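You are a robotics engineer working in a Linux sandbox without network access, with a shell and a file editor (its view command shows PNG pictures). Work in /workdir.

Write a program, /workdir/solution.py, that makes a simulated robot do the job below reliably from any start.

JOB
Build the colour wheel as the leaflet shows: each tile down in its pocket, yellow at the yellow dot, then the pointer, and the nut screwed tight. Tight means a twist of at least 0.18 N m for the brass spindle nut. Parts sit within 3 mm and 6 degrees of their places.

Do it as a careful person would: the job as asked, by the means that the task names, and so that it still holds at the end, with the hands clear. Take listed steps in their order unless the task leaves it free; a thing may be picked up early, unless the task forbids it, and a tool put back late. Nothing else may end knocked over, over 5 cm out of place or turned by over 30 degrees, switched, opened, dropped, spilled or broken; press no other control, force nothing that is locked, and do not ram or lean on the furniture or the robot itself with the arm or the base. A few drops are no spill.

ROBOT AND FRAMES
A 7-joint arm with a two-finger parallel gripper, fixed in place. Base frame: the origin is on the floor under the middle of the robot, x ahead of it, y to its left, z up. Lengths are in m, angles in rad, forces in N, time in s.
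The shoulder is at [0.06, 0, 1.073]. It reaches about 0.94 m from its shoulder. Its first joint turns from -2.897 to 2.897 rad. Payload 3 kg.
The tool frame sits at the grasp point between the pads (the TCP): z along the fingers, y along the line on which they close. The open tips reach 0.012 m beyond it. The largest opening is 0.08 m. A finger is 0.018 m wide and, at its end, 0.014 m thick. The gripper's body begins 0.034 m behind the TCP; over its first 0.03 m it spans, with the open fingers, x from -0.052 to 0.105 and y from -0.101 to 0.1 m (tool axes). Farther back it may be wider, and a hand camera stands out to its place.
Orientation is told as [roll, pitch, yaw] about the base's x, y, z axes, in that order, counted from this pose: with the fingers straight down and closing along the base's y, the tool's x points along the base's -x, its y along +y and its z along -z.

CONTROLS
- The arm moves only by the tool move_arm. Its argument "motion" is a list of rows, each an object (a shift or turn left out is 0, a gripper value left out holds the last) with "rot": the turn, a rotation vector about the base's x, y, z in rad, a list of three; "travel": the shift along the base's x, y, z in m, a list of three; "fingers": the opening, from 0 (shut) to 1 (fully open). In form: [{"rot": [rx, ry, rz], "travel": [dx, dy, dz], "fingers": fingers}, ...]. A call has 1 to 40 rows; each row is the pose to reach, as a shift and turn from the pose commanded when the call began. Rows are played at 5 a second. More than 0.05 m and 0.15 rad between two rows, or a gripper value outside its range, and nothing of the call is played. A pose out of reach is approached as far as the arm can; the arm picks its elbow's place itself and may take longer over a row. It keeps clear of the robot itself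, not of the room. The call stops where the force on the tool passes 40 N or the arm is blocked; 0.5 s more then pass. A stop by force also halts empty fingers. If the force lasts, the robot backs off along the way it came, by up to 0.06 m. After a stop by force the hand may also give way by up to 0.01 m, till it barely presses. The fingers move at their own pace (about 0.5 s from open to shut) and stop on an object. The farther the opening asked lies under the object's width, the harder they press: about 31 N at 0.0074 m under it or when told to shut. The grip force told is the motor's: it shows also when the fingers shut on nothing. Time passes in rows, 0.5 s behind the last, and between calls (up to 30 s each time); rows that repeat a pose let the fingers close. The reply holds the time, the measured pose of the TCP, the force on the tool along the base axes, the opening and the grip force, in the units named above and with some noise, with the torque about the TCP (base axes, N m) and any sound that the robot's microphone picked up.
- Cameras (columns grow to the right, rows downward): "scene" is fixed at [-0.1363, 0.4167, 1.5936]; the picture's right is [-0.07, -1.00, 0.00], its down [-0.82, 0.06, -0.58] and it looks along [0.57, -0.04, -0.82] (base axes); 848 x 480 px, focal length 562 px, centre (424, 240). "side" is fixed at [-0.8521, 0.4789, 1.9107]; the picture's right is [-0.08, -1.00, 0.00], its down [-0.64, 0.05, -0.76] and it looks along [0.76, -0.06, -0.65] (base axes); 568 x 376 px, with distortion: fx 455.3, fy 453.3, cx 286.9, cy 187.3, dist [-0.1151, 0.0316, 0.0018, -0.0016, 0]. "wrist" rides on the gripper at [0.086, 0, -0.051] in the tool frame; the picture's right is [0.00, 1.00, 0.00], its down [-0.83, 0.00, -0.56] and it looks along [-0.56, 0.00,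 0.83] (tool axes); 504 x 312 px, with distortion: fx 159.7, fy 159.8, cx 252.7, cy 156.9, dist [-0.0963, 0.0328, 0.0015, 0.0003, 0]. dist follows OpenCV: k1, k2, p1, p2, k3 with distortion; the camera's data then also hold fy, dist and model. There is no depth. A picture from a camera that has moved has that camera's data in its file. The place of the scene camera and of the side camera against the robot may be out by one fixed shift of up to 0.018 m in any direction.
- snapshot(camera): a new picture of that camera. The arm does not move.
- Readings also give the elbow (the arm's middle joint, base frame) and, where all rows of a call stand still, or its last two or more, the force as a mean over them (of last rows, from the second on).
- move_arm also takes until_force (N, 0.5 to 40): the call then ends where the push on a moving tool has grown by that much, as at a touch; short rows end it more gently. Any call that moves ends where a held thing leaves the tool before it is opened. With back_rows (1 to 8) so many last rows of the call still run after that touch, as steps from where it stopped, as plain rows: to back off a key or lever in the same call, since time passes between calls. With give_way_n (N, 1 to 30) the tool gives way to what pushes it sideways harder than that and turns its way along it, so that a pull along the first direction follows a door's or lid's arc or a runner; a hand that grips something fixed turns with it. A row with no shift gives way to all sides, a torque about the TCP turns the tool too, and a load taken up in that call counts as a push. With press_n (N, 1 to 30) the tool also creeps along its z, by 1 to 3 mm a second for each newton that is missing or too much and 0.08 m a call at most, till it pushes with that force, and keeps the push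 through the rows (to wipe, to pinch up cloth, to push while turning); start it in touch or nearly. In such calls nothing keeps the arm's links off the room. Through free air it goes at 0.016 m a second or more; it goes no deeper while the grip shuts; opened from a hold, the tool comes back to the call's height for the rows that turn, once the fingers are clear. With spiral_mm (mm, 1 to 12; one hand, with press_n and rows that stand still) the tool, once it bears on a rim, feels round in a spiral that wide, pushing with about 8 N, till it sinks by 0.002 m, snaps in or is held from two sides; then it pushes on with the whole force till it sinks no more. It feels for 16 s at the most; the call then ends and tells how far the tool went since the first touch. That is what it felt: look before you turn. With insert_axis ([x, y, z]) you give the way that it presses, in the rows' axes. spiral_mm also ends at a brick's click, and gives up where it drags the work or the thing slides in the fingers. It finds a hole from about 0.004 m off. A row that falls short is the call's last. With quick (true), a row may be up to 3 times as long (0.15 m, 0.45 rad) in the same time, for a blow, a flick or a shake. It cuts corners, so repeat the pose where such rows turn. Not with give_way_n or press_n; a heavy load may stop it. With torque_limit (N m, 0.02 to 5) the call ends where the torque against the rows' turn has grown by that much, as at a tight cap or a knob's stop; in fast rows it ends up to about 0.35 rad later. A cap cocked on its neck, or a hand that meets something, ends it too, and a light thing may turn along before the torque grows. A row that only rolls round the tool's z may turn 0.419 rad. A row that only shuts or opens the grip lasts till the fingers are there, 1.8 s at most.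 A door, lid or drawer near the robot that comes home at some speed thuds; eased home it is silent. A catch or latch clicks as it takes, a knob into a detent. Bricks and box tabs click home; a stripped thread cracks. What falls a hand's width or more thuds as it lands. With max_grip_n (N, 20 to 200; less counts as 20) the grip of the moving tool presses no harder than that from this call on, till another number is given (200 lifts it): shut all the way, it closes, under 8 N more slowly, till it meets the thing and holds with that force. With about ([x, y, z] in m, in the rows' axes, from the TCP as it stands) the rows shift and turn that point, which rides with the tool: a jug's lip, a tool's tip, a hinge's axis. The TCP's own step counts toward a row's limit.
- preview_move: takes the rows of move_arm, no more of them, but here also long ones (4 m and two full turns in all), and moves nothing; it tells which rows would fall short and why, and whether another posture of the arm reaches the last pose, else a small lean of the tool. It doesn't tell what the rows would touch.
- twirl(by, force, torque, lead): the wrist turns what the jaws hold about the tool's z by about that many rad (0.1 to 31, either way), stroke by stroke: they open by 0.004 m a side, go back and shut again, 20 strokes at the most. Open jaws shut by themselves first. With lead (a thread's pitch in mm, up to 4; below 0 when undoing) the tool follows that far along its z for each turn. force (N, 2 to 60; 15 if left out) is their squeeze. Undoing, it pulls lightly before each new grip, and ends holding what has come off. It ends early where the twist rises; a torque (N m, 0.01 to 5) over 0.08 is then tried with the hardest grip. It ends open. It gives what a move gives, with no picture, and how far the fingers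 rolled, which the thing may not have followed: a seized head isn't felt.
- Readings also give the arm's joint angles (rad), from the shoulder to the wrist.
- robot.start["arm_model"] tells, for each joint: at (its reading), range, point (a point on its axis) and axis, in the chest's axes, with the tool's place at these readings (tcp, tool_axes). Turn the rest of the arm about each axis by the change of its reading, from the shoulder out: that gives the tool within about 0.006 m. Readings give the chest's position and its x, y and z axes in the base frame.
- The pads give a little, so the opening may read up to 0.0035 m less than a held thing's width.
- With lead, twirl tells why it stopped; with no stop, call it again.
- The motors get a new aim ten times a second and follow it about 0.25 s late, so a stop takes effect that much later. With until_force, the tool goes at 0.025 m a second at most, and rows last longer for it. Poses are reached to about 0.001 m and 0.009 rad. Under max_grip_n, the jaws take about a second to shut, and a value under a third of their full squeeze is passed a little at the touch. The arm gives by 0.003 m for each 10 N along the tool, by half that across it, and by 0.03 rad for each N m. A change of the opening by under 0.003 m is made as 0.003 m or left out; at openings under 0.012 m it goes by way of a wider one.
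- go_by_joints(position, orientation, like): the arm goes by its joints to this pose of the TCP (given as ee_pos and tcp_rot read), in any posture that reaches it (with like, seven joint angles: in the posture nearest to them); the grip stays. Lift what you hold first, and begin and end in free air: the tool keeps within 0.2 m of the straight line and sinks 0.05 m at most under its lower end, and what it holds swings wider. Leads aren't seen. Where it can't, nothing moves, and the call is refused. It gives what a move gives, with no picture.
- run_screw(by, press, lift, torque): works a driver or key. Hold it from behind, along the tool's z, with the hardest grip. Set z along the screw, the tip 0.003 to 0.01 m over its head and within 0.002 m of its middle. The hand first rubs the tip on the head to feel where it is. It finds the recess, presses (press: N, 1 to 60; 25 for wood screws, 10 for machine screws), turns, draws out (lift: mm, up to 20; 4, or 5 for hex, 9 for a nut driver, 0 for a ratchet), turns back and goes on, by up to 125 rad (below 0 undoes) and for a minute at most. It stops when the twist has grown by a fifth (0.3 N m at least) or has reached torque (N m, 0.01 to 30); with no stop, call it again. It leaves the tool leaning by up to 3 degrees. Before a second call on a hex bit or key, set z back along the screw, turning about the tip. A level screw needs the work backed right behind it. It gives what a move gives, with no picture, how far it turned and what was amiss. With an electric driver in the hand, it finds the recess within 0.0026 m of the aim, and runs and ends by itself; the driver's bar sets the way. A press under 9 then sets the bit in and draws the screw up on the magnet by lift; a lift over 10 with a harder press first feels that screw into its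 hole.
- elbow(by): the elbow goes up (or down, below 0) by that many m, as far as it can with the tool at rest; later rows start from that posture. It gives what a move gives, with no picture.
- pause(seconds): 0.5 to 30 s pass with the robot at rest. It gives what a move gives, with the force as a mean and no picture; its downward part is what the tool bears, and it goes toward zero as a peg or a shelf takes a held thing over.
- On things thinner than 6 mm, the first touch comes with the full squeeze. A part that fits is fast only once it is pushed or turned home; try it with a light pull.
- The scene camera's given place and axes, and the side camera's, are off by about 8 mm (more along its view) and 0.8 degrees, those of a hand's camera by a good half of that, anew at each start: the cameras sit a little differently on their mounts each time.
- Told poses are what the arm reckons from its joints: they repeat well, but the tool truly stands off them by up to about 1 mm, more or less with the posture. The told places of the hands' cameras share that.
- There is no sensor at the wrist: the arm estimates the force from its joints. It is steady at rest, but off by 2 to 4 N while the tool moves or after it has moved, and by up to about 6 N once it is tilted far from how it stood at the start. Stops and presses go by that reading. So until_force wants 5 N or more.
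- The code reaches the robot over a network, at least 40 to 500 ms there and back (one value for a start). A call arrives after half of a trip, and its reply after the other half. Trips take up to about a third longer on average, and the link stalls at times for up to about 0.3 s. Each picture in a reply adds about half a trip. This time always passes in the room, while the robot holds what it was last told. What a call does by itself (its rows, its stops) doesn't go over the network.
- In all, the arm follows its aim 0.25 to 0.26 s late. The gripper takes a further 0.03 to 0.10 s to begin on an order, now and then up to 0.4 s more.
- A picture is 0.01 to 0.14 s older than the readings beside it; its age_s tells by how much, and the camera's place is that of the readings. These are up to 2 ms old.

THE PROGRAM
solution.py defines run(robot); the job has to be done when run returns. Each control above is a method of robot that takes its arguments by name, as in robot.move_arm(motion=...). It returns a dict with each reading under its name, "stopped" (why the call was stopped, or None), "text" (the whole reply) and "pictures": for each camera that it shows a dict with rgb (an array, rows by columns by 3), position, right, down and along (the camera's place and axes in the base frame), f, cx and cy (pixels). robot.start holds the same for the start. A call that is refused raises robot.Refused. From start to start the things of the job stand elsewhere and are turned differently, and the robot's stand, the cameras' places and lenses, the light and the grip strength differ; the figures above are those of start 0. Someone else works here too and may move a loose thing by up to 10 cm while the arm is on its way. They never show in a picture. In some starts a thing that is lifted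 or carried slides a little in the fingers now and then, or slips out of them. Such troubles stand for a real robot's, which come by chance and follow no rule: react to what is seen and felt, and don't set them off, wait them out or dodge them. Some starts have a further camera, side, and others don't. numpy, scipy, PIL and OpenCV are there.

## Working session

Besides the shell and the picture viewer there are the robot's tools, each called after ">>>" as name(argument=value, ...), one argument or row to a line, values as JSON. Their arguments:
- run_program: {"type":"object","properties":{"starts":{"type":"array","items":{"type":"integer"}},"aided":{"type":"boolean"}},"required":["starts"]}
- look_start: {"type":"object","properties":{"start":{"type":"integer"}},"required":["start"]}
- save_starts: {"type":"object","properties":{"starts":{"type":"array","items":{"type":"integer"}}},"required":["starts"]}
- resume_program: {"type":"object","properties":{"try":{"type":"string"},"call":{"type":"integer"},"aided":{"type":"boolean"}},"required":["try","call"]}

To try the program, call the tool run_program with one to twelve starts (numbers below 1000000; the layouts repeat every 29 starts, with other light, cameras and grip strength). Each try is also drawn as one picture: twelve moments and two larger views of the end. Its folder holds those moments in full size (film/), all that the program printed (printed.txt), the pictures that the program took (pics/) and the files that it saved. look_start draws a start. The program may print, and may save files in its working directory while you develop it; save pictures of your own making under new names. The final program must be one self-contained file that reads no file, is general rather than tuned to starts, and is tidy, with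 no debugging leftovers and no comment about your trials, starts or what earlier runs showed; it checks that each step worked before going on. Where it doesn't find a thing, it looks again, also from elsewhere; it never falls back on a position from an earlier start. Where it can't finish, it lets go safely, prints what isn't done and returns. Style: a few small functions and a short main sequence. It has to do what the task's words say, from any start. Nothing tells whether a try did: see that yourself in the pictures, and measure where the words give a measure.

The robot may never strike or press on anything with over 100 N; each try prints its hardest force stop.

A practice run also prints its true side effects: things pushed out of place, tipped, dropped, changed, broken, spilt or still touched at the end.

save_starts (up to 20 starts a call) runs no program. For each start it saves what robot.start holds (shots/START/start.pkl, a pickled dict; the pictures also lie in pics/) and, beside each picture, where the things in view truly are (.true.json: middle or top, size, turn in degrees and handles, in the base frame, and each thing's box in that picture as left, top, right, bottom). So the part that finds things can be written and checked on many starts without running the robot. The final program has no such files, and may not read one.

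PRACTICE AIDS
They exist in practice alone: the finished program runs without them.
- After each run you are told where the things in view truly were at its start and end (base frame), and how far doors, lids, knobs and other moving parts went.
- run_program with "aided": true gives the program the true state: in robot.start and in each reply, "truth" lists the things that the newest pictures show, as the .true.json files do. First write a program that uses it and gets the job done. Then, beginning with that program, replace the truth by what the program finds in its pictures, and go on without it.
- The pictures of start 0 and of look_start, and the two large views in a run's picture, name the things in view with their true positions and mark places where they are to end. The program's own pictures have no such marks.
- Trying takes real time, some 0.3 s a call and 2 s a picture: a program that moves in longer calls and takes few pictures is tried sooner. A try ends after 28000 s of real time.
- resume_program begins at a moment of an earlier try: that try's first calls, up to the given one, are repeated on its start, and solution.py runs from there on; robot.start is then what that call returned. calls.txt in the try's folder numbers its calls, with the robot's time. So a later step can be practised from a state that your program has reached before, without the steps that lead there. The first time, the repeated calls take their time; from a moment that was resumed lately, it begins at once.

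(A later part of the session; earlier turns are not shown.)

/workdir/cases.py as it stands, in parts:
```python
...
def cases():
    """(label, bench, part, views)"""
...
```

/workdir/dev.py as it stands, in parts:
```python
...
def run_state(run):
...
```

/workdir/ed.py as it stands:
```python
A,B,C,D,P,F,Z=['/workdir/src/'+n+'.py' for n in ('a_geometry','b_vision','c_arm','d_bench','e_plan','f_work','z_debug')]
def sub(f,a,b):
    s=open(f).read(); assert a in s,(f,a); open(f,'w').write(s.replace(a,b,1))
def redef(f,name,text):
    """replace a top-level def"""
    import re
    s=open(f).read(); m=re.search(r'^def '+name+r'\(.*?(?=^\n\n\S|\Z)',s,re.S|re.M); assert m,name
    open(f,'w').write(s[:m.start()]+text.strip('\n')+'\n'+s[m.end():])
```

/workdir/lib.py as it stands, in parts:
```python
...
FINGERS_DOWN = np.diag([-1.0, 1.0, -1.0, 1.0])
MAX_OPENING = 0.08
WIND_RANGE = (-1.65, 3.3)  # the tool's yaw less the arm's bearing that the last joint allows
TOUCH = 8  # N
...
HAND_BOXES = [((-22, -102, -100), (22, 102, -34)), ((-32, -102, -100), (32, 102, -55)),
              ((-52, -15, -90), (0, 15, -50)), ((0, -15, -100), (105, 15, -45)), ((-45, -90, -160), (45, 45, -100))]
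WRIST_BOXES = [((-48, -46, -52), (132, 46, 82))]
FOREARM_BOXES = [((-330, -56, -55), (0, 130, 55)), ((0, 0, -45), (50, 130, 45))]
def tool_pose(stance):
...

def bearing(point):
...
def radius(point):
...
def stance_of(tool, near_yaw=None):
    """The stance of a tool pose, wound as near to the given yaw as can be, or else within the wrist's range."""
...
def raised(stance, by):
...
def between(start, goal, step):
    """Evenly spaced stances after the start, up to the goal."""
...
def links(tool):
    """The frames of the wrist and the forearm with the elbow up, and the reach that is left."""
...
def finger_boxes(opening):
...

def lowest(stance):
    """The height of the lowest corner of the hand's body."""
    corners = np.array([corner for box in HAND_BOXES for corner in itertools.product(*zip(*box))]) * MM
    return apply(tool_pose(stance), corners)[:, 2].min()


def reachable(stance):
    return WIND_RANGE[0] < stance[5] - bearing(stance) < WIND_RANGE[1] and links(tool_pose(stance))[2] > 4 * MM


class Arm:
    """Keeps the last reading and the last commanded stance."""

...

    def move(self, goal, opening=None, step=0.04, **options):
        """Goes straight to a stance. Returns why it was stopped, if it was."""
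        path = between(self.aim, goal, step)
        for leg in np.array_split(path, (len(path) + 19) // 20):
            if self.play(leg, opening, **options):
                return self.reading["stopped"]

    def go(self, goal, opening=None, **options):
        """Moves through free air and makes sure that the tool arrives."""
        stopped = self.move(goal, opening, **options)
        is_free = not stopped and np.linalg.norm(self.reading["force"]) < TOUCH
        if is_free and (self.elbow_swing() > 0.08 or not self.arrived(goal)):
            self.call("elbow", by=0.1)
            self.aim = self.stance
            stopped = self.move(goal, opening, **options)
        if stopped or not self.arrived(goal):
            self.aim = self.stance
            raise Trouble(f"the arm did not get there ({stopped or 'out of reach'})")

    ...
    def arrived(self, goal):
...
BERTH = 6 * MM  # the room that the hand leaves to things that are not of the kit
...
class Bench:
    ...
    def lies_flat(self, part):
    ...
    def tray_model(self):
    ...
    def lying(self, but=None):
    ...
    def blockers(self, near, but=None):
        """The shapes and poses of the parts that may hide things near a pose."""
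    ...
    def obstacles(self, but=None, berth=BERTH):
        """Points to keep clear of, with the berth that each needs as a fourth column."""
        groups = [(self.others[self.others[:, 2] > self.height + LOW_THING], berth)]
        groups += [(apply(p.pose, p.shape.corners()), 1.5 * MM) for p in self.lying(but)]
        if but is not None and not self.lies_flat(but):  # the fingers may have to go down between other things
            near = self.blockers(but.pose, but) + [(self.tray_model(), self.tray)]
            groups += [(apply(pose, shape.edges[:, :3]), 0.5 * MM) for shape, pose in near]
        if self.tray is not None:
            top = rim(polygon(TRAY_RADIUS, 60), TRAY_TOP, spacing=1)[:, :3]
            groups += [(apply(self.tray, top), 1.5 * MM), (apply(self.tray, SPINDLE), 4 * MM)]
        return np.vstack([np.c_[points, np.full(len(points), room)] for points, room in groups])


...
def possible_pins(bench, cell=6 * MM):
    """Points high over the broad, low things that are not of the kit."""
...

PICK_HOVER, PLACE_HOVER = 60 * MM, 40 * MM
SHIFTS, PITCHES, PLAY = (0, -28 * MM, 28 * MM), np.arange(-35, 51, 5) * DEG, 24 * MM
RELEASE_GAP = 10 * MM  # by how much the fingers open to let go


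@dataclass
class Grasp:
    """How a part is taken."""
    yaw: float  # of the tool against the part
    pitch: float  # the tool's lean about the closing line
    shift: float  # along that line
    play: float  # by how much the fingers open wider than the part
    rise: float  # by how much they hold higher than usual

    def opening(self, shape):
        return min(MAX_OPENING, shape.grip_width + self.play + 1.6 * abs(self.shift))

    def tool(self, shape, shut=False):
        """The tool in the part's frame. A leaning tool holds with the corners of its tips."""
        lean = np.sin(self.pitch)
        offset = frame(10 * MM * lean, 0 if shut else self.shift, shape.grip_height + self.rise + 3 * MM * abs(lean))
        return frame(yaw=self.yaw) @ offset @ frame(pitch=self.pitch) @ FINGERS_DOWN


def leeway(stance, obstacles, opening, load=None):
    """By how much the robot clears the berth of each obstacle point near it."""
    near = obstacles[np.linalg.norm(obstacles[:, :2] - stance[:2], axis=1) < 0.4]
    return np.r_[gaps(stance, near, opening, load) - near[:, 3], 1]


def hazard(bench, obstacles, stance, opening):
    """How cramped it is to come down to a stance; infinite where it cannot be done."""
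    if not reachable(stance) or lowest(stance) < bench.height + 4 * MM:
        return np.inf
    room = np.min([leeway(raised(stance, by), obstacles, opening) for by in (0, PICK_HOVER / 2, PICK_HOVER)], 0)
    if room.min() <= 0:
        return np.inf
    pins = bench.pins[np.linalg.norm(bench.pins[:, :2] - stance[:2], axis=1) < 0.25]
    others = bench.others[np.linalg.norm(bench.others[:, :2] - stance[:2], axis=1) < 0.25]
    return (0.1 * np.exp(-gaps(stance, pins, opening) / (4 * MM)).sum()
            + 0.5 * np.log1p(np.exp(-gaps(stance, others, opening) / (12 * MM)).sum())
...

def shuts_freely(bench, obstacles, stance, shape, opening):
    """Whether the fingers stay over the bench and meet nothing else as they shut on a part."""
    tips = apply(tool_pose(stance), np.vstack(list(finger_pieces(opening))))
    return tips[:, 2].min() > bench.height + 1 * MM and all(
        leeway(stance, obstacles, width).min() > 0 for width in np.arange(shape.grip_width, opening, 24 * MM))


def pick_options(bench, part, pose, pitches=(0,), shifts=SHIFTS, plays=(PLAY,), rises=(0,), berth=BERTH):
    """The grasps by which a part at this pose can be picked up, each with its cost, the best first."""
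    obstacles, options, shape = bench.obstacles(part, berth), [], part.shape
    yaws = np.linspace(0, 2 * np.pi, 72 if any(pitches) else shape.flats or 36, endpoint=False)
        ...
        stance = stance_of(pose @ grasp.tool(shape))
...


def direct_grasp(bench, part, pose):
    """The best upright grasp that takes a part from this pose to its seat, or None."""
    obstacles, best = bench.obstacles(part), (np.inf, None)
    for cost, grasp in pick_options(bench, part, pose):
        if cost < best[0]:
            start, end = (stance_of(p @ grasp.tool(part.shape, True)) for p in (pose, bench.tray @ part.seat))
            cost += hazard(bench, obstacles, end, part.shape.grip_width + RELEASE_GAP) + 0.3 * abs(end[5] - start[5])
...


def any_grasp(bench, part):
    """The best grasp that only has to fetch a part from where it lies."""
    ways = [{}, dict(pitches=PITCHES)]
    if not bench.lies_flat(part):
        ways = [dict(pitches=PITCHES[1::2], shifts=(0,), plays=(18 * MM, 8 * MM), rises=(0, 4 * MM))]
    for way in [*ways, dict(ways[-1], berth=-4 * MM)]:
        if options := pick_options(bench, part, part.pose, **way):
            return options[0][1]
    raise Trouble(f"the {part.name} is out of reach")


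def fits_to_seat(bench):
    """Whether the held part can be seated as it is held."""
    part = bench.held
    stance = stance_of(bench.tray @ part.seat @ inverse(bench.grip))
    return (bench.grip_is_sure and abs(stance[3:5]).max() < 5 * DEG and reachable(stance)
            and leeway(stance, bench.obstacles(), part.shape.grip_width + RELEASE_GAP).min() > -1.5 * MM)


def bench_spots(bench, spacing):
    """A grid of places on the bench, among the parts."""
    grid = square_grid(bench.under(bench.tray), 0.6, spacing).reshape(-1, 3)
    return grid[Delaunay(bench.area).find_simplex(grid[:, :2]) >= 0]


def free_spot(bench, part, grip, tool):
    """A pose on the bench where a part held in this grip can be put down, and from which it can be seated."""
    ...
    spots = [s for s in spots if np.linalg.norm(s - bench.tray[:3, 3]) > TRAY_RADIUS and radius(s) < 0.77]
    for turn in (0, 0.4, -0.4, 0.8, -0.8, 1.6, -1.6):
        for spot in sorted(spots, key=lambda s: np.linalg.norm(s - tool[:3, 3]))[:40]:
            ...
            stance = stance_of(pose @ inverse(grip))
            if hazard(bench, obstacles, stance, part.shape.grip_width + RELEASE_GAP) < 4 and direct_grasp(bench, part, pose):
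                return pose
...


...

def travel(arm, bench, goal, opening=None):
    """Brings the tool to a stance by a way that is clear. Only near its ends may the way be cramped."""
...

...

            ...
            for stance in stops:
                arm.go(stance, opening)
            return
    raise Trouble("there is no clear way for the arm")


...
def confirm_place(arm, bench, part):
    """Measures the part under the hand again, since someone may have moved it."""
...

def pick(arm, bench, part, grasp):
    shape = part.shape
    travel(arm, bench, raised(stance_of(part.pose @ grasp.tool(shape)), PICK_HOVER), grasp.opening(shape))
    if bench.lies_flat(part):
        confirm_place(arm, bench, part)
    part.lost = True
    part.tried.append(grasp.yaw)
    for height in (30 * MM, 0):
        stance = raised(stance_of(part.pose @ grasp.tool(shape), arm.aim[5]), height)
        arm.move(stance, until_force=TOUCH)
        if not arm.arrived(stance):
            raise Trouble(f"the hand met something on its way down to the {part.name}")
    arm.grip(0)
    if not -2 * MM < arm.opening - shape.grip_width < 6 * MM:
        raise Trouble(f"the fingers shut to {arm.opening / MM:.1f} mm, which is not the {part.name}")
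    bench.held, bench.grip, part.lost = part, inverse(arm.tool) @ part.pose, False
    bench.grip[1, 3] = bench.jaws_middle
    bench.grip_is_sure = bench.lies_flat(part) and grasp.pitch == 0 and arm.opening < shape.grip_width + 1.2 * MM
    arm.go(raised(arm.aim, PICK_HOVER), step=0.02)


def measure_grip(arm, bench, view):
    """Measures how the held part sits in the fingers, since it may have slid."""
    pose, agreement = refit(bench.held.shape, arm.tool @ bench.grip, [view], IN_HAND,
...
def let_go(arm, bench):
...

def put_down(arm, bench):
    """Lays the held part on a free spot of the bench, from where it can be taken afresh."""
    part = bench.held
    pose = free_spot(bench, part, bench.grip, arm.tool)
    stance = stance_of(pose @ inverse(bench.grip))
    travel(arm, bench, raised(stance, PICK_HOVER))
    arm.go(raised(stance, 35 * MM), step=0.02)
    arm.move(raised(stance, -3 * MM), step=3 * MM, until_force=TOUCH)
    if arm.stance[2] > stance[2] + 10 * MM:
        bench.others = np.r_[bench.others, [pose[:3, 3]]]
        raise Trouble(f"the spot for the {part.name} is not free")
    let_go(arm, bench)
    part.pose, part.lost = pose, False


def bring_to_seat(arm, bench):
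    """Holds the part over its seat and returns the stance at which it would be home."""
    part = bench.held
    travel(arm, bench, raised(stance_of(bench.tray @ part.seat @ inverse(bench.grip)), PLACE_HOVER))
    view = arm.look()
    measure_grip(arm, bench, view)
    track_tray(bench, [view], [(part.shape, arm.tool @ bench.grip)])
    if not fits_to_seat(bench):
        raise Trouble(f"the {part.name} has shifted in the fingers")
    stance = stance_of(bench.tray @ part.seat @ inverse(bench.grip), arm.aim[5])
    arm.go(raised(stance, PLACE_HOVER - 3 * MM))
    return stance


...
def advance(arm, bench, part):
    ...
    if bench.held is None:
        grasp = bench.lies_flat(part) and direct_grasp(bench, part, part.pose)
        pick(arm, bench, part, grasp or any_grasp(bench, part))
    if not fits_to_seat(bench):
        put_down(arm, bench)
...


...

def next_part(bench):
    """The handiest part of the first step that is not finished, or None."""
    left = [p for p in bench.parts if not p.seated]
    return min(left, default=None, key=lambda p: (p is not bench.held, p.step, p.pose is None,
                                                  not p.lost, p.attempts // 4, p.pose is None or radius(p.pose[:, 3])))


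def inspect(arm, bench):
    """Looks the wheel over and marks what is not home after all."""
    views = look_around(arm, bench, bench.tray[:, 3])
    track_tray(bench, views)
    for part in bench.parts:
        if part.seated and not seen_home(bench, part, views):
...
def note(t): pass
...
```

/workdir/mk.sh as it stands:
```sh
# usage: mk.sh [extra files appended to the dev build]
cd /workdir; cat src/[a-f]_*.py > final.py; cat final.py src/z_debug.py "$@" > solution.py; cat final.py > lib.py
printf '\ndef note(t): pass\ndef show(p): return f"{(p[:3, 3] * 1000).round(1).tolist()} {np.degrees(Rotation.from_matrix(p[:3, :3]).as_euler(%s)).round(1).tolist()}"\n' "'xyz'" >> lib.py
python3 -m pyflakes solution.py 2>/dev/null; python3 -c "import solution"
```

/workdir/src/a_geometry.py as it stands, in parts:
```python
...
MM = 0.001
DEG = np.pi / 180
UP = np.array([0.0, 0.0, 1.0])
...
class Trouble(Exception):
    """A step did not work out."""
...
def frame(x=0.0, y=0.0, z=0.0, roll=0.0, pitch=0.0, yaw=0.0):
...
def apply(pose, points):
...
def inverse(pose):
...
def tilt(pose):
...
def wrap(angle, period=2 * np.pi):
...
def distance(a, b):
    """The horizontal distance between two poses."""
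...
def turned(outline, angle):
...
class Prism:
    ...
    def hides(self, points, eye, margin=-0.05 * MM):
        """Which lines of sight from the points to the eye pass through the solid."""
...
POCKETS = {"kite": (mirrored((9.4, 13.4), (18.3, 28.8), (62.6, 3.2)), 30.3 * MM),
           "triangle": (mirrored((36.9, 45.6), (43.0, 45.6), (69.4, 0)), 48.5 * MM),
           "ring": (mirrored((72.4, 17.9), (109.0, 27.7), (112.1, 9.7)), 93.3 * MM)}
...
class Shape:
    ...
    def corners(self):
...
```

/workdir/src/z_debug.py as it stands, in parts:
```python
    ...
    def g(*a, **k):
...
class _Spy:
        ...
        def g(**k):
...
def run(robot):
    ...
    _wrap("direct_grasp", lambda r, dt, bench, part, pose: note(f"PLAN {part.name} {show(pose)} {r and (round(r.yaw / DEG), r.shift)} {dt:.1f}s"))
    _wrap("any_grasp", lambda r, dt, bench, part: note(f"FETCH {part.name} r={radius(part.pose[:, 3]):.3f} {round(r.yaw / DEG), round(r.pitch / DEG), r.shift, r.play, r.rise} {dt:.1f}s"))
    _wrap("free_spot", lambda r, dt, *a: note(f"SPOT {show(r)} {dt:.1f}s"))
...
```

View /workdir/v/a.png

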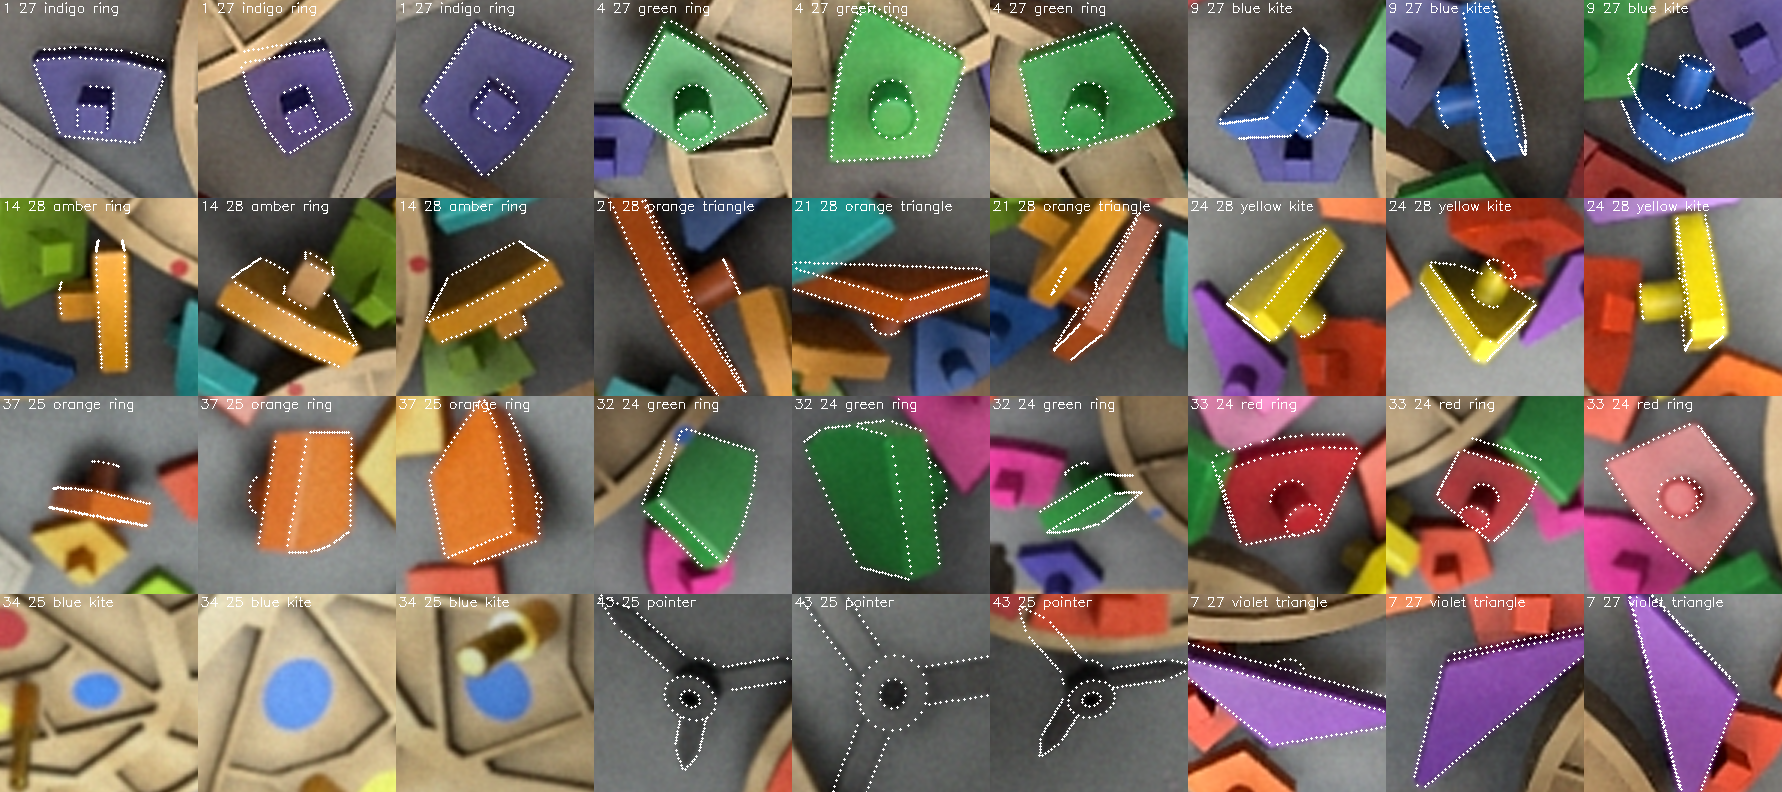

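```bash
cd /workdir; python3 - <<'EOF'
import pickle
s=pickle.load(open('shots/0/start.pkl','rb')); print([j['range'] for j in s['arm_model']['joints']] if 'joints' in s['arm_model'] else s['arm_model'])
EOF
cat > e5.py <<'EOF'
from ed import *
# arm
redef(C,'gaps','''
def robot_boxes(stance, opening=None):
    """The frames of the hand, the wrist and the forearm, each with its boxes. The fingers count if they have an opening."""
    tool = tool_pose(stance)
    fingers = [] if opening is None else list(finger_boxes(opening))
    return zip((tool, *links(tool)[:2]), (HAND_BOXES + fingers, WRIST_BOXES, FOREARM_BOXES))


def box_corners(boxes):
    return np.array([corner for box in boxes for corner in itertools.product(*zip(*box))]) * MM


def gaps(stance, points, opening, load=None):
    """How far each point is from the robot and from its load, which is a shape and its pose in the tool frame."""
    nearest = np.full(len(points), np.inf)
    for pose, boxes in robot_boxes(stance, opening):
        local = pose[:3, :3].T @ (points[:, :3] - pose[:3, 3]).T / MM
        for low, high in np.array(boxes)[..., None]:
            nearest = np.minimum(nearest, ((local - np.clip(local, low, high)) ** 2).sum(0))
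    nearest = np.sqrt(nearest) * MM
    for solid in load[0].solids if load else ():
        local = apply(inverse(tool_pose(stance) @ load[1]), points[:, :3])
        nearest = np.minimum(nearest, (local @ solid.normals.T - solid.offsets).max(1))
    return nearest
''')
redef(C,'lowest','''
def lowest(stance):
    """The height of the robot's lowest corner, the fingers aside."""
    return min(apply(pose, box_corners(boxes))[:, 2].min() for pose, boxes in robot_boxes(stance))
''')
redef(C,'reachable','''
def reachable(stance):
    wind = stance[5] - bearing(stance)
    margin = 0.8 * abs(np.sin(stance[4]) * np.sin(wind))  # a sideways lean turns the last joint too
    return WIND_RANGE[0] + margin < wind < WIND_RANGE[1] - margin and links(tool_pose(stance))[2] > 4 * MM
''')
sub(C,'''    def move(self, goal, opening=None, step=0.04, **options):
        """Goes straight to a stance. Returns why it was stopped, if it was."""
        path = between(self.aim, goal, step)
''','''    def move(self, goal, opening=None, step=0.04, path=None, **options):
        """Goes to a stance, straight or by a path. Returns why it was stopped, if it was."""
        path = between(self.aim, goal, step) if path is None else path
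''')
sub(C,'''    def go(self, goal, opening=None, **options):
        """Moves through free air and makes sure that the tool arrives."""
        stopped = self.move(goal, opening, **options)
''','''    def go(self, goal, opening=None, step=0.04, path=None):
        """Moves through free air and makes sure that the tool arrives."""
        stopped = self.move(goal, opening, step, path)
''')
sub(C,"            stopped = self.move(goal, opening, **options)\n","            stopped = self.move(goal, opening, step)\n")
# bench
sub(D,'''            near = self.blockers(but.pose, but) + [(self.tray_model(), self.tray)]
            groups += [(apply(pose, shape.edges[:, :3]), 0.5 * MM) for shape, pose in near]
''','''            near = self.blockers(but.pose, but) + [(self.tray_model(), self.tray)]
            edges = np.vstack([apply(pose, shape.edges[:, :3]) for shape, pose in near])
            groups += [(edges[np.linalg.norm(edges - but.pose[:3, 3], axis=1) < 75 * MM], 0.5 * MM)]
''')
# plan
s=open(P).read(); i=s.index('PICK_HOVER, PLACE'); j=s.index('def leeway')
open(P,'w').write(s[:i]+'''PICK_HOVER, PLACE_HOVER = 60 * MM, 40 * MM
CARRY_HEIGHT = 40 * MM  # a part that slips out this low over the bench hardly ever tumbles
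SHIFTS, PITCHES, MOST_LEAN = (0, -28 * MM, 28 * MM), np.arange(-35, 51, 5) * DEG, 60 * DEG
PLAY, RELEASE_GAP = 24 * MM, 10 * MM  # by how much the fingers open to take hold, and to let go


@dataclass
class Grasp:
    """How a part is taken by its knob, or what serves as one."""
    shape: Shape
    yaw: float  # of the tool against the part
    pitch: float  # the tool's lean about the closing line
    shift: float  # along that line
    play: float
    rise: float  # by how much the fingers hold higher than usual

    def widths(self):
        """The least and the most to which the fingers should shut."""
        return self.shape.grip_width - 2 * MM, self.shape.grip_width + 6 * MM

    def opening(self):
        return min(MAX_OPENING, self.shape.grip_width + self.play + 1.6 * abs(self.shift))

    def tool(self, shut=False):
        """The tool in the part's frame. A leaning tool holds with the corners of its tips."""
        lean = np.sin(self.pitch)
        offset = frame(min(10 * MM * lean, 7.5 * MM), 0 if shut else self.shift,
                       self.shape.grip_height + self.rise + 3 * MM * abs(lean))
        return frame(yaw=self.yaw) @ offset @ frame(pitch=self.pitch) @ FINGERS_DOWN


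class BodyGrasp(Grasp):
    """How an overturned part is taken by the sides of its body."""

    def sides(self):
        across = turned(self.shape.solids[0].outline, -self.yaw)[:, 1]
        return across.min(), across.max()

    def widths(self):
        return 20 * MM, np.ptp(self.sides()) + 3 * MM

    def opening(self):
        return np.ptp(self.sides()) + self.play

    def tool(self, shut=False):
        body = self.shape.solids[0]
        middle = frame(0, np.mean(self.sides()), (body.low + body.high) / 2, pitch=self.pitch)
        return frame(yaw=self.yaw) @ middle @ FINGERS_DOWN @ frame(z=-self.rise)


'''+s[j:])
redef(P,'shuts_freely','''
def shuts_freely(bench, obstacles, stance, grasp):
    """Whether the fingers stay over the bench and meet nothing else as they shut on a part."""
    fingers = apply(tool_pose(stance), box_corners(finger_boxes(grasp.opening())))
    sweep = np.arange(np.mean(grasp.widths()), grasp.opening(), 24 * MM)
    return fingers[:, 2].min() > bench.height + 1 * MM and all(leeway(stance, obstacles, w).min() > 0 for w in sweep)


def grasps(shape, pitches=(0,), shifts=SHIFTS, play=PLAY, rises=(0,), kind=Grasp):
    yaws = np.linspace(0, 2 * np.pi, 48 if any(pitches) else shape.flats or 36, endpoint=False)
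    every = (kind(shape, *choice) for choice in itertools.product(yaws, pitches, shifts, [play], rises))
    return [grasp for grasp in every if grasp.opening() <= MAX_OPENING]
''')
redef(P,'pick_options','''
def pick_options(bench, part, pose, candidates, berth=BERTH):
    """The grasps by which a part at this pose can be picked up, each with its cost, the best first."""
    obstacles, options = bench.obstacles(part, berth), []
    for grasp in candidates:
        stance = stance_of(pose @ grasp.tool())
        cost = hazard(bench, obstacles, stance, grasp.opening())
        if np.isfinite(cost) and shuts_freely(bench, obstacles, stance, grasp):
            cost += 3 * np.exp(-links(tool_pose(stance))[2] / (10 * MM))
            cost += max(2 * grasp.pitch, -5 * grasp.pitch, 8 * (grasp.pitch - 1))  # the camera sees best from above
            cost += 100 * abs(grasp.shift) + 400 * abs(grasp.rise) + 5 * abs(stance[3])
            cost += 4 * np.sin(part.shape.flats * grasp.yaw / 2) ** 2 * (type(grasp) is Grasp)
            cost += sum(1.5 * np.exp(-(wrap(grasp.yaw - yaw) / 0.4) ** 2) for yaw in part.tried)
            options.append((cost, grasp))
    return sorted(options, key=lambda option: option[0])
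''')
sub(P,"pick_options(bench, part, pose):\n        if cost","pick_options(bench, part, pose, grasps(part.shape)):\n        if cost")
sub(P,"grasp.tool(part.shape, True)","grasp.tool(shut=True)")
redef(P,'any_grasp','''
def any_grasp(bench, part):
    """The best grasp that only has to fetch a part from where it lies, or None."""
    shape, lean = part.shape, tilt(part.pose)
    if bench.lies_flat(part):
        tiers = [grasps(shape), grasps(shape, PITCHES)]
    else:
        pitches = lean + np.arange(-50, 31, 10) * DEG
        by_knob = pitches[(pitches > -35 * DEG) & (pitches < (90 if shape.kind in POCKETS else 50) * DEG)]
        by_body = pitches[(pitches > 70 * DEG) & (shape.kind != "pointer")]
        tiers = [grasps(shape, np.r_[by_knob, -by_knob[by_knob > 0].clip(0, 35 * DEG)], [0], play, rises)
                 + grasps(shape, by_body, [0], play, rises, BodyGrasp)
                 for play, rises in ((16 * MM, [0]), (8 * MM, [0, 5 * MM]))]
    for candidates, berth in [*((tier, BERTH) for tier in tiers), (tiers[-1], -4 * MM)]:
        if options := pick_options(bench, part, part.pose, candidates, berth):
            return options[0][1]


def lying_over(bench, part):
    """The parts that would be in the way if this one were lifted."""
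    local = inverse(part.pose)
    below = apply(local, part.pose[:3, 3] - 10 * UP)
    return [other for other in bench.lying(part) if distance(other.pose, part.pose) < 0.1 and any(
        solid.hides(apply(local @ other.pose @ frame(z=-6 * MM), other.shape.edges[:, :3]), below, -2 * MM).any()
        for solid in part.shape.solids)]
''')
sub(P,"def bench_spots",'''def release_grip(shape, grip):
    """The grip as if the part lay where it will when let go. An overturned one is stood up only so far that it falls upright."""
    excess = wrap(np.arctan2(grip[0, 2], -grip[2, 2]) - np.pi / 2) + np.pi / 2 - MOST_LEAN
    if excess < 0:
        return grip
    flat = frame(pitch=excess) @ grip
    hand = apply(inverse(flat), box_corners(HAND_BOXES)) - 10 * MM * UP
    return flat @ frame(z=np.r_[apply(inverse(flat) @ grip, shape.corners()), hand][:, 2].min())


def bench_spots''')
sub(P,"def free_spot(bench, part, grip, tool):","def free_spot(bench, part, grip, tool, opening):")
sub(P,"if hazard(bench, obstacles, stance, part.shape.grip_width + RELEASE_GAP) < 4 and","if hazard(bench, obstacles, stance, opening + RELEASE_GAP) < 4 and")
sub(P,"(0, 0.4, -0.4, 0.8, -0.8, 1.6, -1.6)","(0, 0.4, -0.4, 0.8, -0.8, 1.6, -1.6, 2.4, -2.4, 3.1)")
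sub(P,"def travel(",'''def sagging(bench, start, goal, obstacles, opening):
    """The path between two stances, lowered where there is room so that the held part would not fall far."""
    obstacles = np.r_[obstacles, np.c_[bench.others, np.full(len(bench.others), BERTH)]]
    path, load = between(start, goal, 24 * MM), (bench.held.shape, bench.grip)

    def room(stance):
        height = apply(tool_pose(stance) @ bench.grip, bench.held.shape.corners())[:, 2].min() - bench.height
        sags = np.linspace(0, max(0, height - CARRY_HEIGHT), 1 + int(height / (12 * MM)))
        clear = itertools.takewhile(lambda s: leeway(raised(stance, -s), obstacles, opening, load).min() > 7 * MM, sags)
        return max(clear, default=0)

    halves = [room(stance) for stance in np.linspace(start, goal, 2 * len(path) + 1)[1:]]
    sags = np.array([0, *(min(halves[2 * i:2 * i + 3]) for i in range(len(path) - 1)), 0])
    ramps = 25 * MM * abs(np.subtract.outer(np.arange(len(sags)), np.arange(len(sags))))
    return path - np.outer((sags + ramps).min(1)[1:], np.eye(6)[2])


def travel(''')
sub(P,'''                arm.go(stance, opening)
''','''                is_carry = load and np.linalg.norm(stance[:2] - arm.aim[:2]) > 60 * MM
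                arm.go(stance, opening, path=sagging(bench, arm.aim, stance, obstacles, width) if is_carry else None)
''')
# work
redef(F,'pick','''
def pick(arm, bench, part, grasp):
    travel(arm, bench, raised(stance_of(part.pose @ grasp.tool()), PICK_HOVER), grasp.opening())
    if bench.lies_flat(part):
        confirm_place(arm, bench, part)
    part.lost, part.seated = True, False
    part.tried.append(grasp.yaw)
    for height in (30 * MM, 0):
        stance = raised(stance_of(part.pose @ grasp.tool(), arm.aim[5]), height)
        arm.move(stance, until_force=TOUCH)
        if not arm.arrived(stance):
            raise Trouble(f"the hand met something on its way down to the {part.name}")
    arm.grip(0)
    least, most = grasp.widths()
    if not least < arm.opening < most:
        raise Trouble(f"the fingers shut to {arm.opening / MM:.1f} mm, which is not the {part.name}")
    bench.held, bench.grip, part.lost = part, inverse(arm.tool) @ part.pose, False
    bench.grip[1, 3] = bench.jaws_middle + inverse(grasp.tool(shut=True))[1, 3]
    bench.grip_is_sure = bench.lies_flat(part) and grasp.pitch == 0 and arm.opening < part.shape.grip_width + 1.2 * MM
    arm.go(raised(arm.aim, PICK_HOVER), step=0.02)
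    if arm.opening < least - 1 * MM:
        raise Trouble(f"the {part.name} did not come along")
''')
redef(F,'put_down','''
def put_down(arm, bench):
    """Lays the held part on a free spot of the bench, from where it can be taken afresh."""
    part, grip, others = bench.held, release_grip(bench.held.shape, bench.grip), bench.others
    pose = free_spot(bench, part, grip, arm.tool, arm.opening)
    stance, is_flat = stance_of(pose @ inverse(grip)), grip is bench.grip
    bench.others = np.r_[others, [pose[:3, 3]]]  # if this fails, the spot will not be chosen again
    travel(arm, bench, raised(stance, PICK_HOVER))
    arm.go(raised(stance, 35 * MM), step=0.02)
    arm.move(raised(stance, -3 * MM), step=3 * MM, until_force=TOUCH)
    if arm.stance[2] > stance[2] + 18 * MM:
        raise Trouble(f"the spot for the {part.name} is not free")
    let_go(arm, bench)
    bench.others, part.pose, part.lost = others, pose, not is_flat


def make_room(arm, bench, part):
    """Puts aside a neighbour that keeps a part from being picked up."""
    def gap(other):
        return np.linalg.norm(apply(other.pose, other.shape.edges[:, :3])[:, :2] - part.pose[:2, 3], axis=1).min()

    for other in lying_over(bench, part) or sorted(bench.lying(part), key=gap)[:4]:
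        if gap(other) < 70 * MM and not lying_over(bench, other) and (grasp := any_grasp(bench, other)):
            part.lost = True
            pick(arm, bench, other, grasp)
            return put_down(arm, bench)
    raise Trouble(f"the {part.name} is out of reach")
''')
sub(F,'''        grasp = bench.lies_flat(part) and direct_grasp(bench, part, part.pose)
        pick(arm, bench, part, grasp or any_grasp(bench, part))
''','''        grasp = bench.lies_flat(part) and direct_grasp(bench, part, part.pose) or any_grasp(bench, part)
        if grasp is None or lying_over(bench, part):
            return make_room(arm, bench, part)
        pick(arm, bench, part, grasp)
''')
redef(F,'next_part','''
def next_part(bench):
    """The most pressing part that is not seated, or None. Strays come first, then the steps in their order."""
    def rank(part):
        if part.pose is None:
            return 2, part.step, np.inf
        is_stray = part.lost or not bench.lies_flat(part)
        urgency = 0 if part is bench.held else 1 if is_stray and part.attempts < 8 else 2
        return urgency, part.step, part.attempts // 4, not is_stray, radius(part.pose[:, 3])

    return min((part for part in bench.parts if not part.seated), key=rank, default=None)
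''')
sub(Z,'''note(f"FETCH {part.name} r={radius(part.pose[:, 3]):.3f} {round(r.yaw / DEG), round(r.pitch / DEG), r.shift, r.play, r.rise} {dt:.1f}s"))''','''note(f"FETCH {part.name} r={radius(part.pose[:, 3]):.3f} {r and (type(r).__name__, round(r.yaw / DEG), round(r.pitch / DEG), r.shift, round(r.play, 3), r.rise)} {dt:.1f}s"))''')
EOF
python3 e5.py; sh mk.sh
cat > t63.py <<'EOF'
from cases import *
C=cases(); res={}
for k in (0,1): res.update(pickle.load(open(f'askew{k}.pkl','rb')))
k=int(sys.argv[1]); n=0
for i,(label,b,part,views) in enumerate(C):
    pose=res[i][0]
    if pose is None or tilt(pose)<5*DEG and pose[2,3]-b.height<0.005: continue
    n+=1
    if n%2!=k: continue
    b.pins=possible_pins(b)
    if not len(b.area): b.area=np.array([p.pose[:2,3] for p in run_state('021_start'+label[:2])[0].parts])
    # other strays of that run are known
    for j in range(i):
        if C[j][0][:2]==label[:2] and res[j][0] is not None and label[:2] in('27','28'):
            [p for p in b.parts if p.name==C[j][2].name][0].pose=res[j][0]
    part.pose=pose; t=time.process_time(); g=any_grasp(b,part); dt=time.process_time()-t
    out=f"{i} {label} tilt {tilt(pose)/DEG:.0f} over {[p.name for p in lying_over(b,part)]} "
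    if g:
        st=stance_of(pose@g.tool()); out+=f"{type(g).__name__} pitch {g.pitch/DEG:.0f} play {g.play*1e3:.0f} rise {g.rise*1e3:.0f} open {g.opening()*1e3:.0f} rp {(st[3:5]/DEG).round()}"
        b.held=part; grip=release_grip(part.shape,inverse(g.tool())); t=time.process_time()
        try:
            sp=free_spot(b,part,grip,pose@g.tool(),g.opening()-g.play); s2=stance_of(sp@inverse(grip)); out+=f" rel z {(s2[2]-b.height)*1e3:.0f} rp {(s2[3:5]/DEG).round()} wind {s2[5]-bearing(s2):.1f} r {radius(s2):.2f} {time.process_time()-t:.0f}s"
        except Trouble as e: out+=f' NO SPOT {time.process_time()-t:.0f}s'
    print(out,f"{dt:.0f}s",flush=True)
EOF
export OMP_NUM_THREADS=1 OPENBLAS_NUM_THREADS=1; (timeout 570 python3 t63.py 0 > o1.txt 2>&1 &  timeout 570 python3 t63.py 1 > o2.txt 2>&1; wait); cat o1.txt o2.txt | sort -n
```

```text
{'at': [-0.00646, -0.36408, -0.01117, 2.68327, -0.00593, 0.82153, -0.01204], 'range': [[-2.86234, 2.86234], [-1.72788, 1.72788], [-2.86234, 2.86234], [0.10472, 3.03687], [-2.86234, 2.86234], [-0.57596, 3.12414], [-3.64774, 2.07694]], 'point': [[0.06, 0.0, 0.0], [0.06, 0.0, 0.0], [-0.0525, 0.0007, 0.2953], [0.0245, -0.0007, 0.3247], [0.362, -0.0056, 0.1238], [0.362, -0.0056, 0.1238], [0.4501, -0.0068, 0.0169]], 'axis': [[0.0, 0.0, 1.0], [0.0064, 1.0, 0.0], [-0.3561, 0.0023, 0.9344], [0.0169, 0.9999, 0.004], [0.7328, -0.0097, -0.6804], [0.0129, 0.9999, -0.0003], [0.0009, -0.0004, -1.0]], 'slides': [False, False, False, False, False, False, False], 'tcp': [0.4502, -0.0068, -0.0831], 'tool_axes': [[-1.0, 0.0008, -0.0009], [0.0008, 1.0, -0.0004], [0.0009, -0.0004, -1.0]]}
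0 27 teal ring tilt 133 over [] BodyGrasp pitch 133 play 16 rise 0 open 57 rp [ 5. -0.] rel z 30 rp [ 0. 60.] wind -0.7 r 0.49 0s 0s
4 27 green ring tilt 0 over [] Grasp pitch -0 play 16 rise 0 open 29 rp [-0. -1.] rel z 27 rp [-0. -0.] wind 0.1 r 0.63 1s 3s
5 27 blue ring tilt 179 over [] BodyGrasp pitch 149 play 8 rise 5 open 60 rp [  1. -31.] rel z 30 rp [ 0. 60.] wind 1.1 r 0.50 1s 3s
6 27 red ring tilt 21 over [] Grasp pitch 21 play 16 rise 0 open 29 rp [-6.  1.] rel z 28 rp [ 0. 21.] wind -1.1 r 0.64 1s 3s
7 27 violet triangle tilt 172 over []  4s
8 27 orange triangle tilt 22 over [] Grasp pitch -2 play 16 rise 0 open 29 rp [ 9. 18.] rel z 27 rp [ 0. -2.] wind 0.4 r 0.52 1s 2s
9 27 blue kite tilt 91 over []  3s
10 28 lime ring tilt 31 over [] Grasp pitch -1 play 16 rise 0 open 27 rp [13. 27.] rel z 27 rp [ 0. -1.] wind 0.3 r 0.55 9s 2s
11 28 teal ring tilt 133 over []  3s
13 28 vermilion ring tilt 42 over [] Grasp pitch -22 play 16 rise 0 open 27 rp [-30.   8.] rel z 28 rp [  0. -22.] wind -0.0 r 0.61 0s 1s
14 28 amber ring tilt 87 over []  4s
15 28 green ring tilt 24 over [] Grasp pitch 14 play 16 rise 0 open 29 rp [  0. -10.] rel z 28 rp [ 0. 14.] wind -0.3 r 0.55 1s 3s
16 28 violet ring tilt 132 over [] BodyGrasp pitch 162 play 8 rise 5 open 60 rp [-13.  28.] rel z 30 rp [ 0. 60.] wind 1.5 r 0.61 1s 1s
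19 28 green triangle tilt 2 over [] Grasp pitch 32 play 8 rise 0 open 21 rp [ 2. 31.] rel z 29 rp [ 0. 32.] wind 3.1 r 0.62 1s 17s
21 28 orange triangle tilt 92 over ['amber ring tile']  2s
22 28 blue kite tilt 131 over []  3s
23 28 red kite tilt 20 over [] Grasp pitch 50 play 8 rise 0 open 21 rp [-5. 30.] rel z 31 rp [ 0. 50.] wind 3.2 r 0.65 1s 6s
24 28 yellow kite tilt 91 over [] BodyGrasp pitch 91 play 8 rise 5 open 64 rp [ 0. -0.] rel z 30 rp [ 0. 60.] wind 0.4 r 0.58 1s 4s
25 24 blue kite tilt 127 over [] BodyGrasp pitch 97 play 16 rise 0 open 69 rp [  1. -30.] rel z 30 rp [-0. 60.] wind 0.2 r 0.50 1s 1s
28 24 green triangle tilt 0 over [] Grasp pitch 20 play 16 rise 0 open 29 rp [ 0. 21.] rel z 28 rp [ 0. 20.] wind 2.9 r 0.59 9s 26s
30 24 orange ring tilt 9 over [] Grasp pitch -1 play 16 rise 0 open 29 rp [-1.  8.] rel z 27 rp [ 0. -1.] wind 2.3 r 0.44 5s 21s
31 24 yellow ring tilt 140 over []  20s
32 24 green ring tilt 136 over []  3s
33 24 red ring tilt 17 over [] Grasp pitch 47 play 16 rise 0 open 29 rp [ 0. 30.] rel z 29 rp [ 0. 47.] wind 2.5 r 0.57 11s 39s
37 25 orange ring tilt 136 over [] BodyGrasp pitch 116 play 8 rise 5 open 46 rp [-11. -21.] rel z 30 rp [ 0. 60.] wind 0.3 r 0.51 7s 9s
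40 25 magenta ring tilt 26 over [] Grasp pitch 6 play 16 rise 0 open 27 rp [10. 29.] rel z 27 rp [0. 6.] wind -0.9 r 0.47 1s 53s
```

```bash
cd /workdir; ls; wc -l src/*.py; cat mk.sh
```

```text
askew0.pkl
askew1.pkl
cal0.npy
cal1.npy
cal_0.pkl
cal_21.pkl
cal_22.pkl
cal_26.pkl
cases.py
contacts.py
dev.py
dl.sh
e1.py
e2.py
e3.py
e4.py
e5.py
ed.py
edge.py
exp1.py
exp2.py
exp3.py
exp_head.py
final.py
final_v19.py
frames.pkl
geo.py
lg.sh
lib.py
mk.sh
mkres.py
o1.txt
o2.txt
pics
room21.pkl
runs
sheet.py
shots
sm.sh
solution.py
src
src_v19
start0
t1.py
t10.py
t11.py
t12.py
t13.py
t14.py
t15.py
t16.py
t17.py
t18.py
t19.py
t2.py
t20.py
t21.py
t22.py
t23.py
t24.py
t25.py
t26.py
t27.py
t28.py
t29.py
t3.py
t30.py
t31.py
t32.py
t33.py
t4.py
t40.py
t41.py
t42.py
t43.py
t44.py
t45.py
t46.py
t47.py
t48.py
t49.py
t5.py
t50.py
t51.py
t52.py
t53.py
t54.py
t55.py
t56.py
t57.py
t58.py
t59.py
t6.py
t60.py
t61.py
t62.py
t63.py
t7.py
t8.py
t9.py
v
  235 src/a_geometry.py
  262 src/b_vision.py
  197 src/c_arm.py
  323 src/d_bench.py
  229 src/e_plan.py
  291 src/f_work.py
   40 src/y_exp.py
   35 src/y_inject.py
   88 src/z_debug.py
 1700 total
# usage: mk.sh [extra files appended to the dev build]
cd /workdir; cat src/[a-f]_*.py > final.py; cat final.py src/z_debug.py "$@" > solution.py; cat final.py > lib.py
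printf '\ndef note(t): pass\ndef show(p): return f"{(p[:3, 3] * 1000).round(1).tolist()} {np.degrees(Rotation.from_matrix(p[:3, :3]).as_euler(%s)).round(1).tolist()}"\n' "'xyz'" >> lib.py
python3 -m pyflakes solution.py 2>/dev/null; python3 -c "import solution"
```

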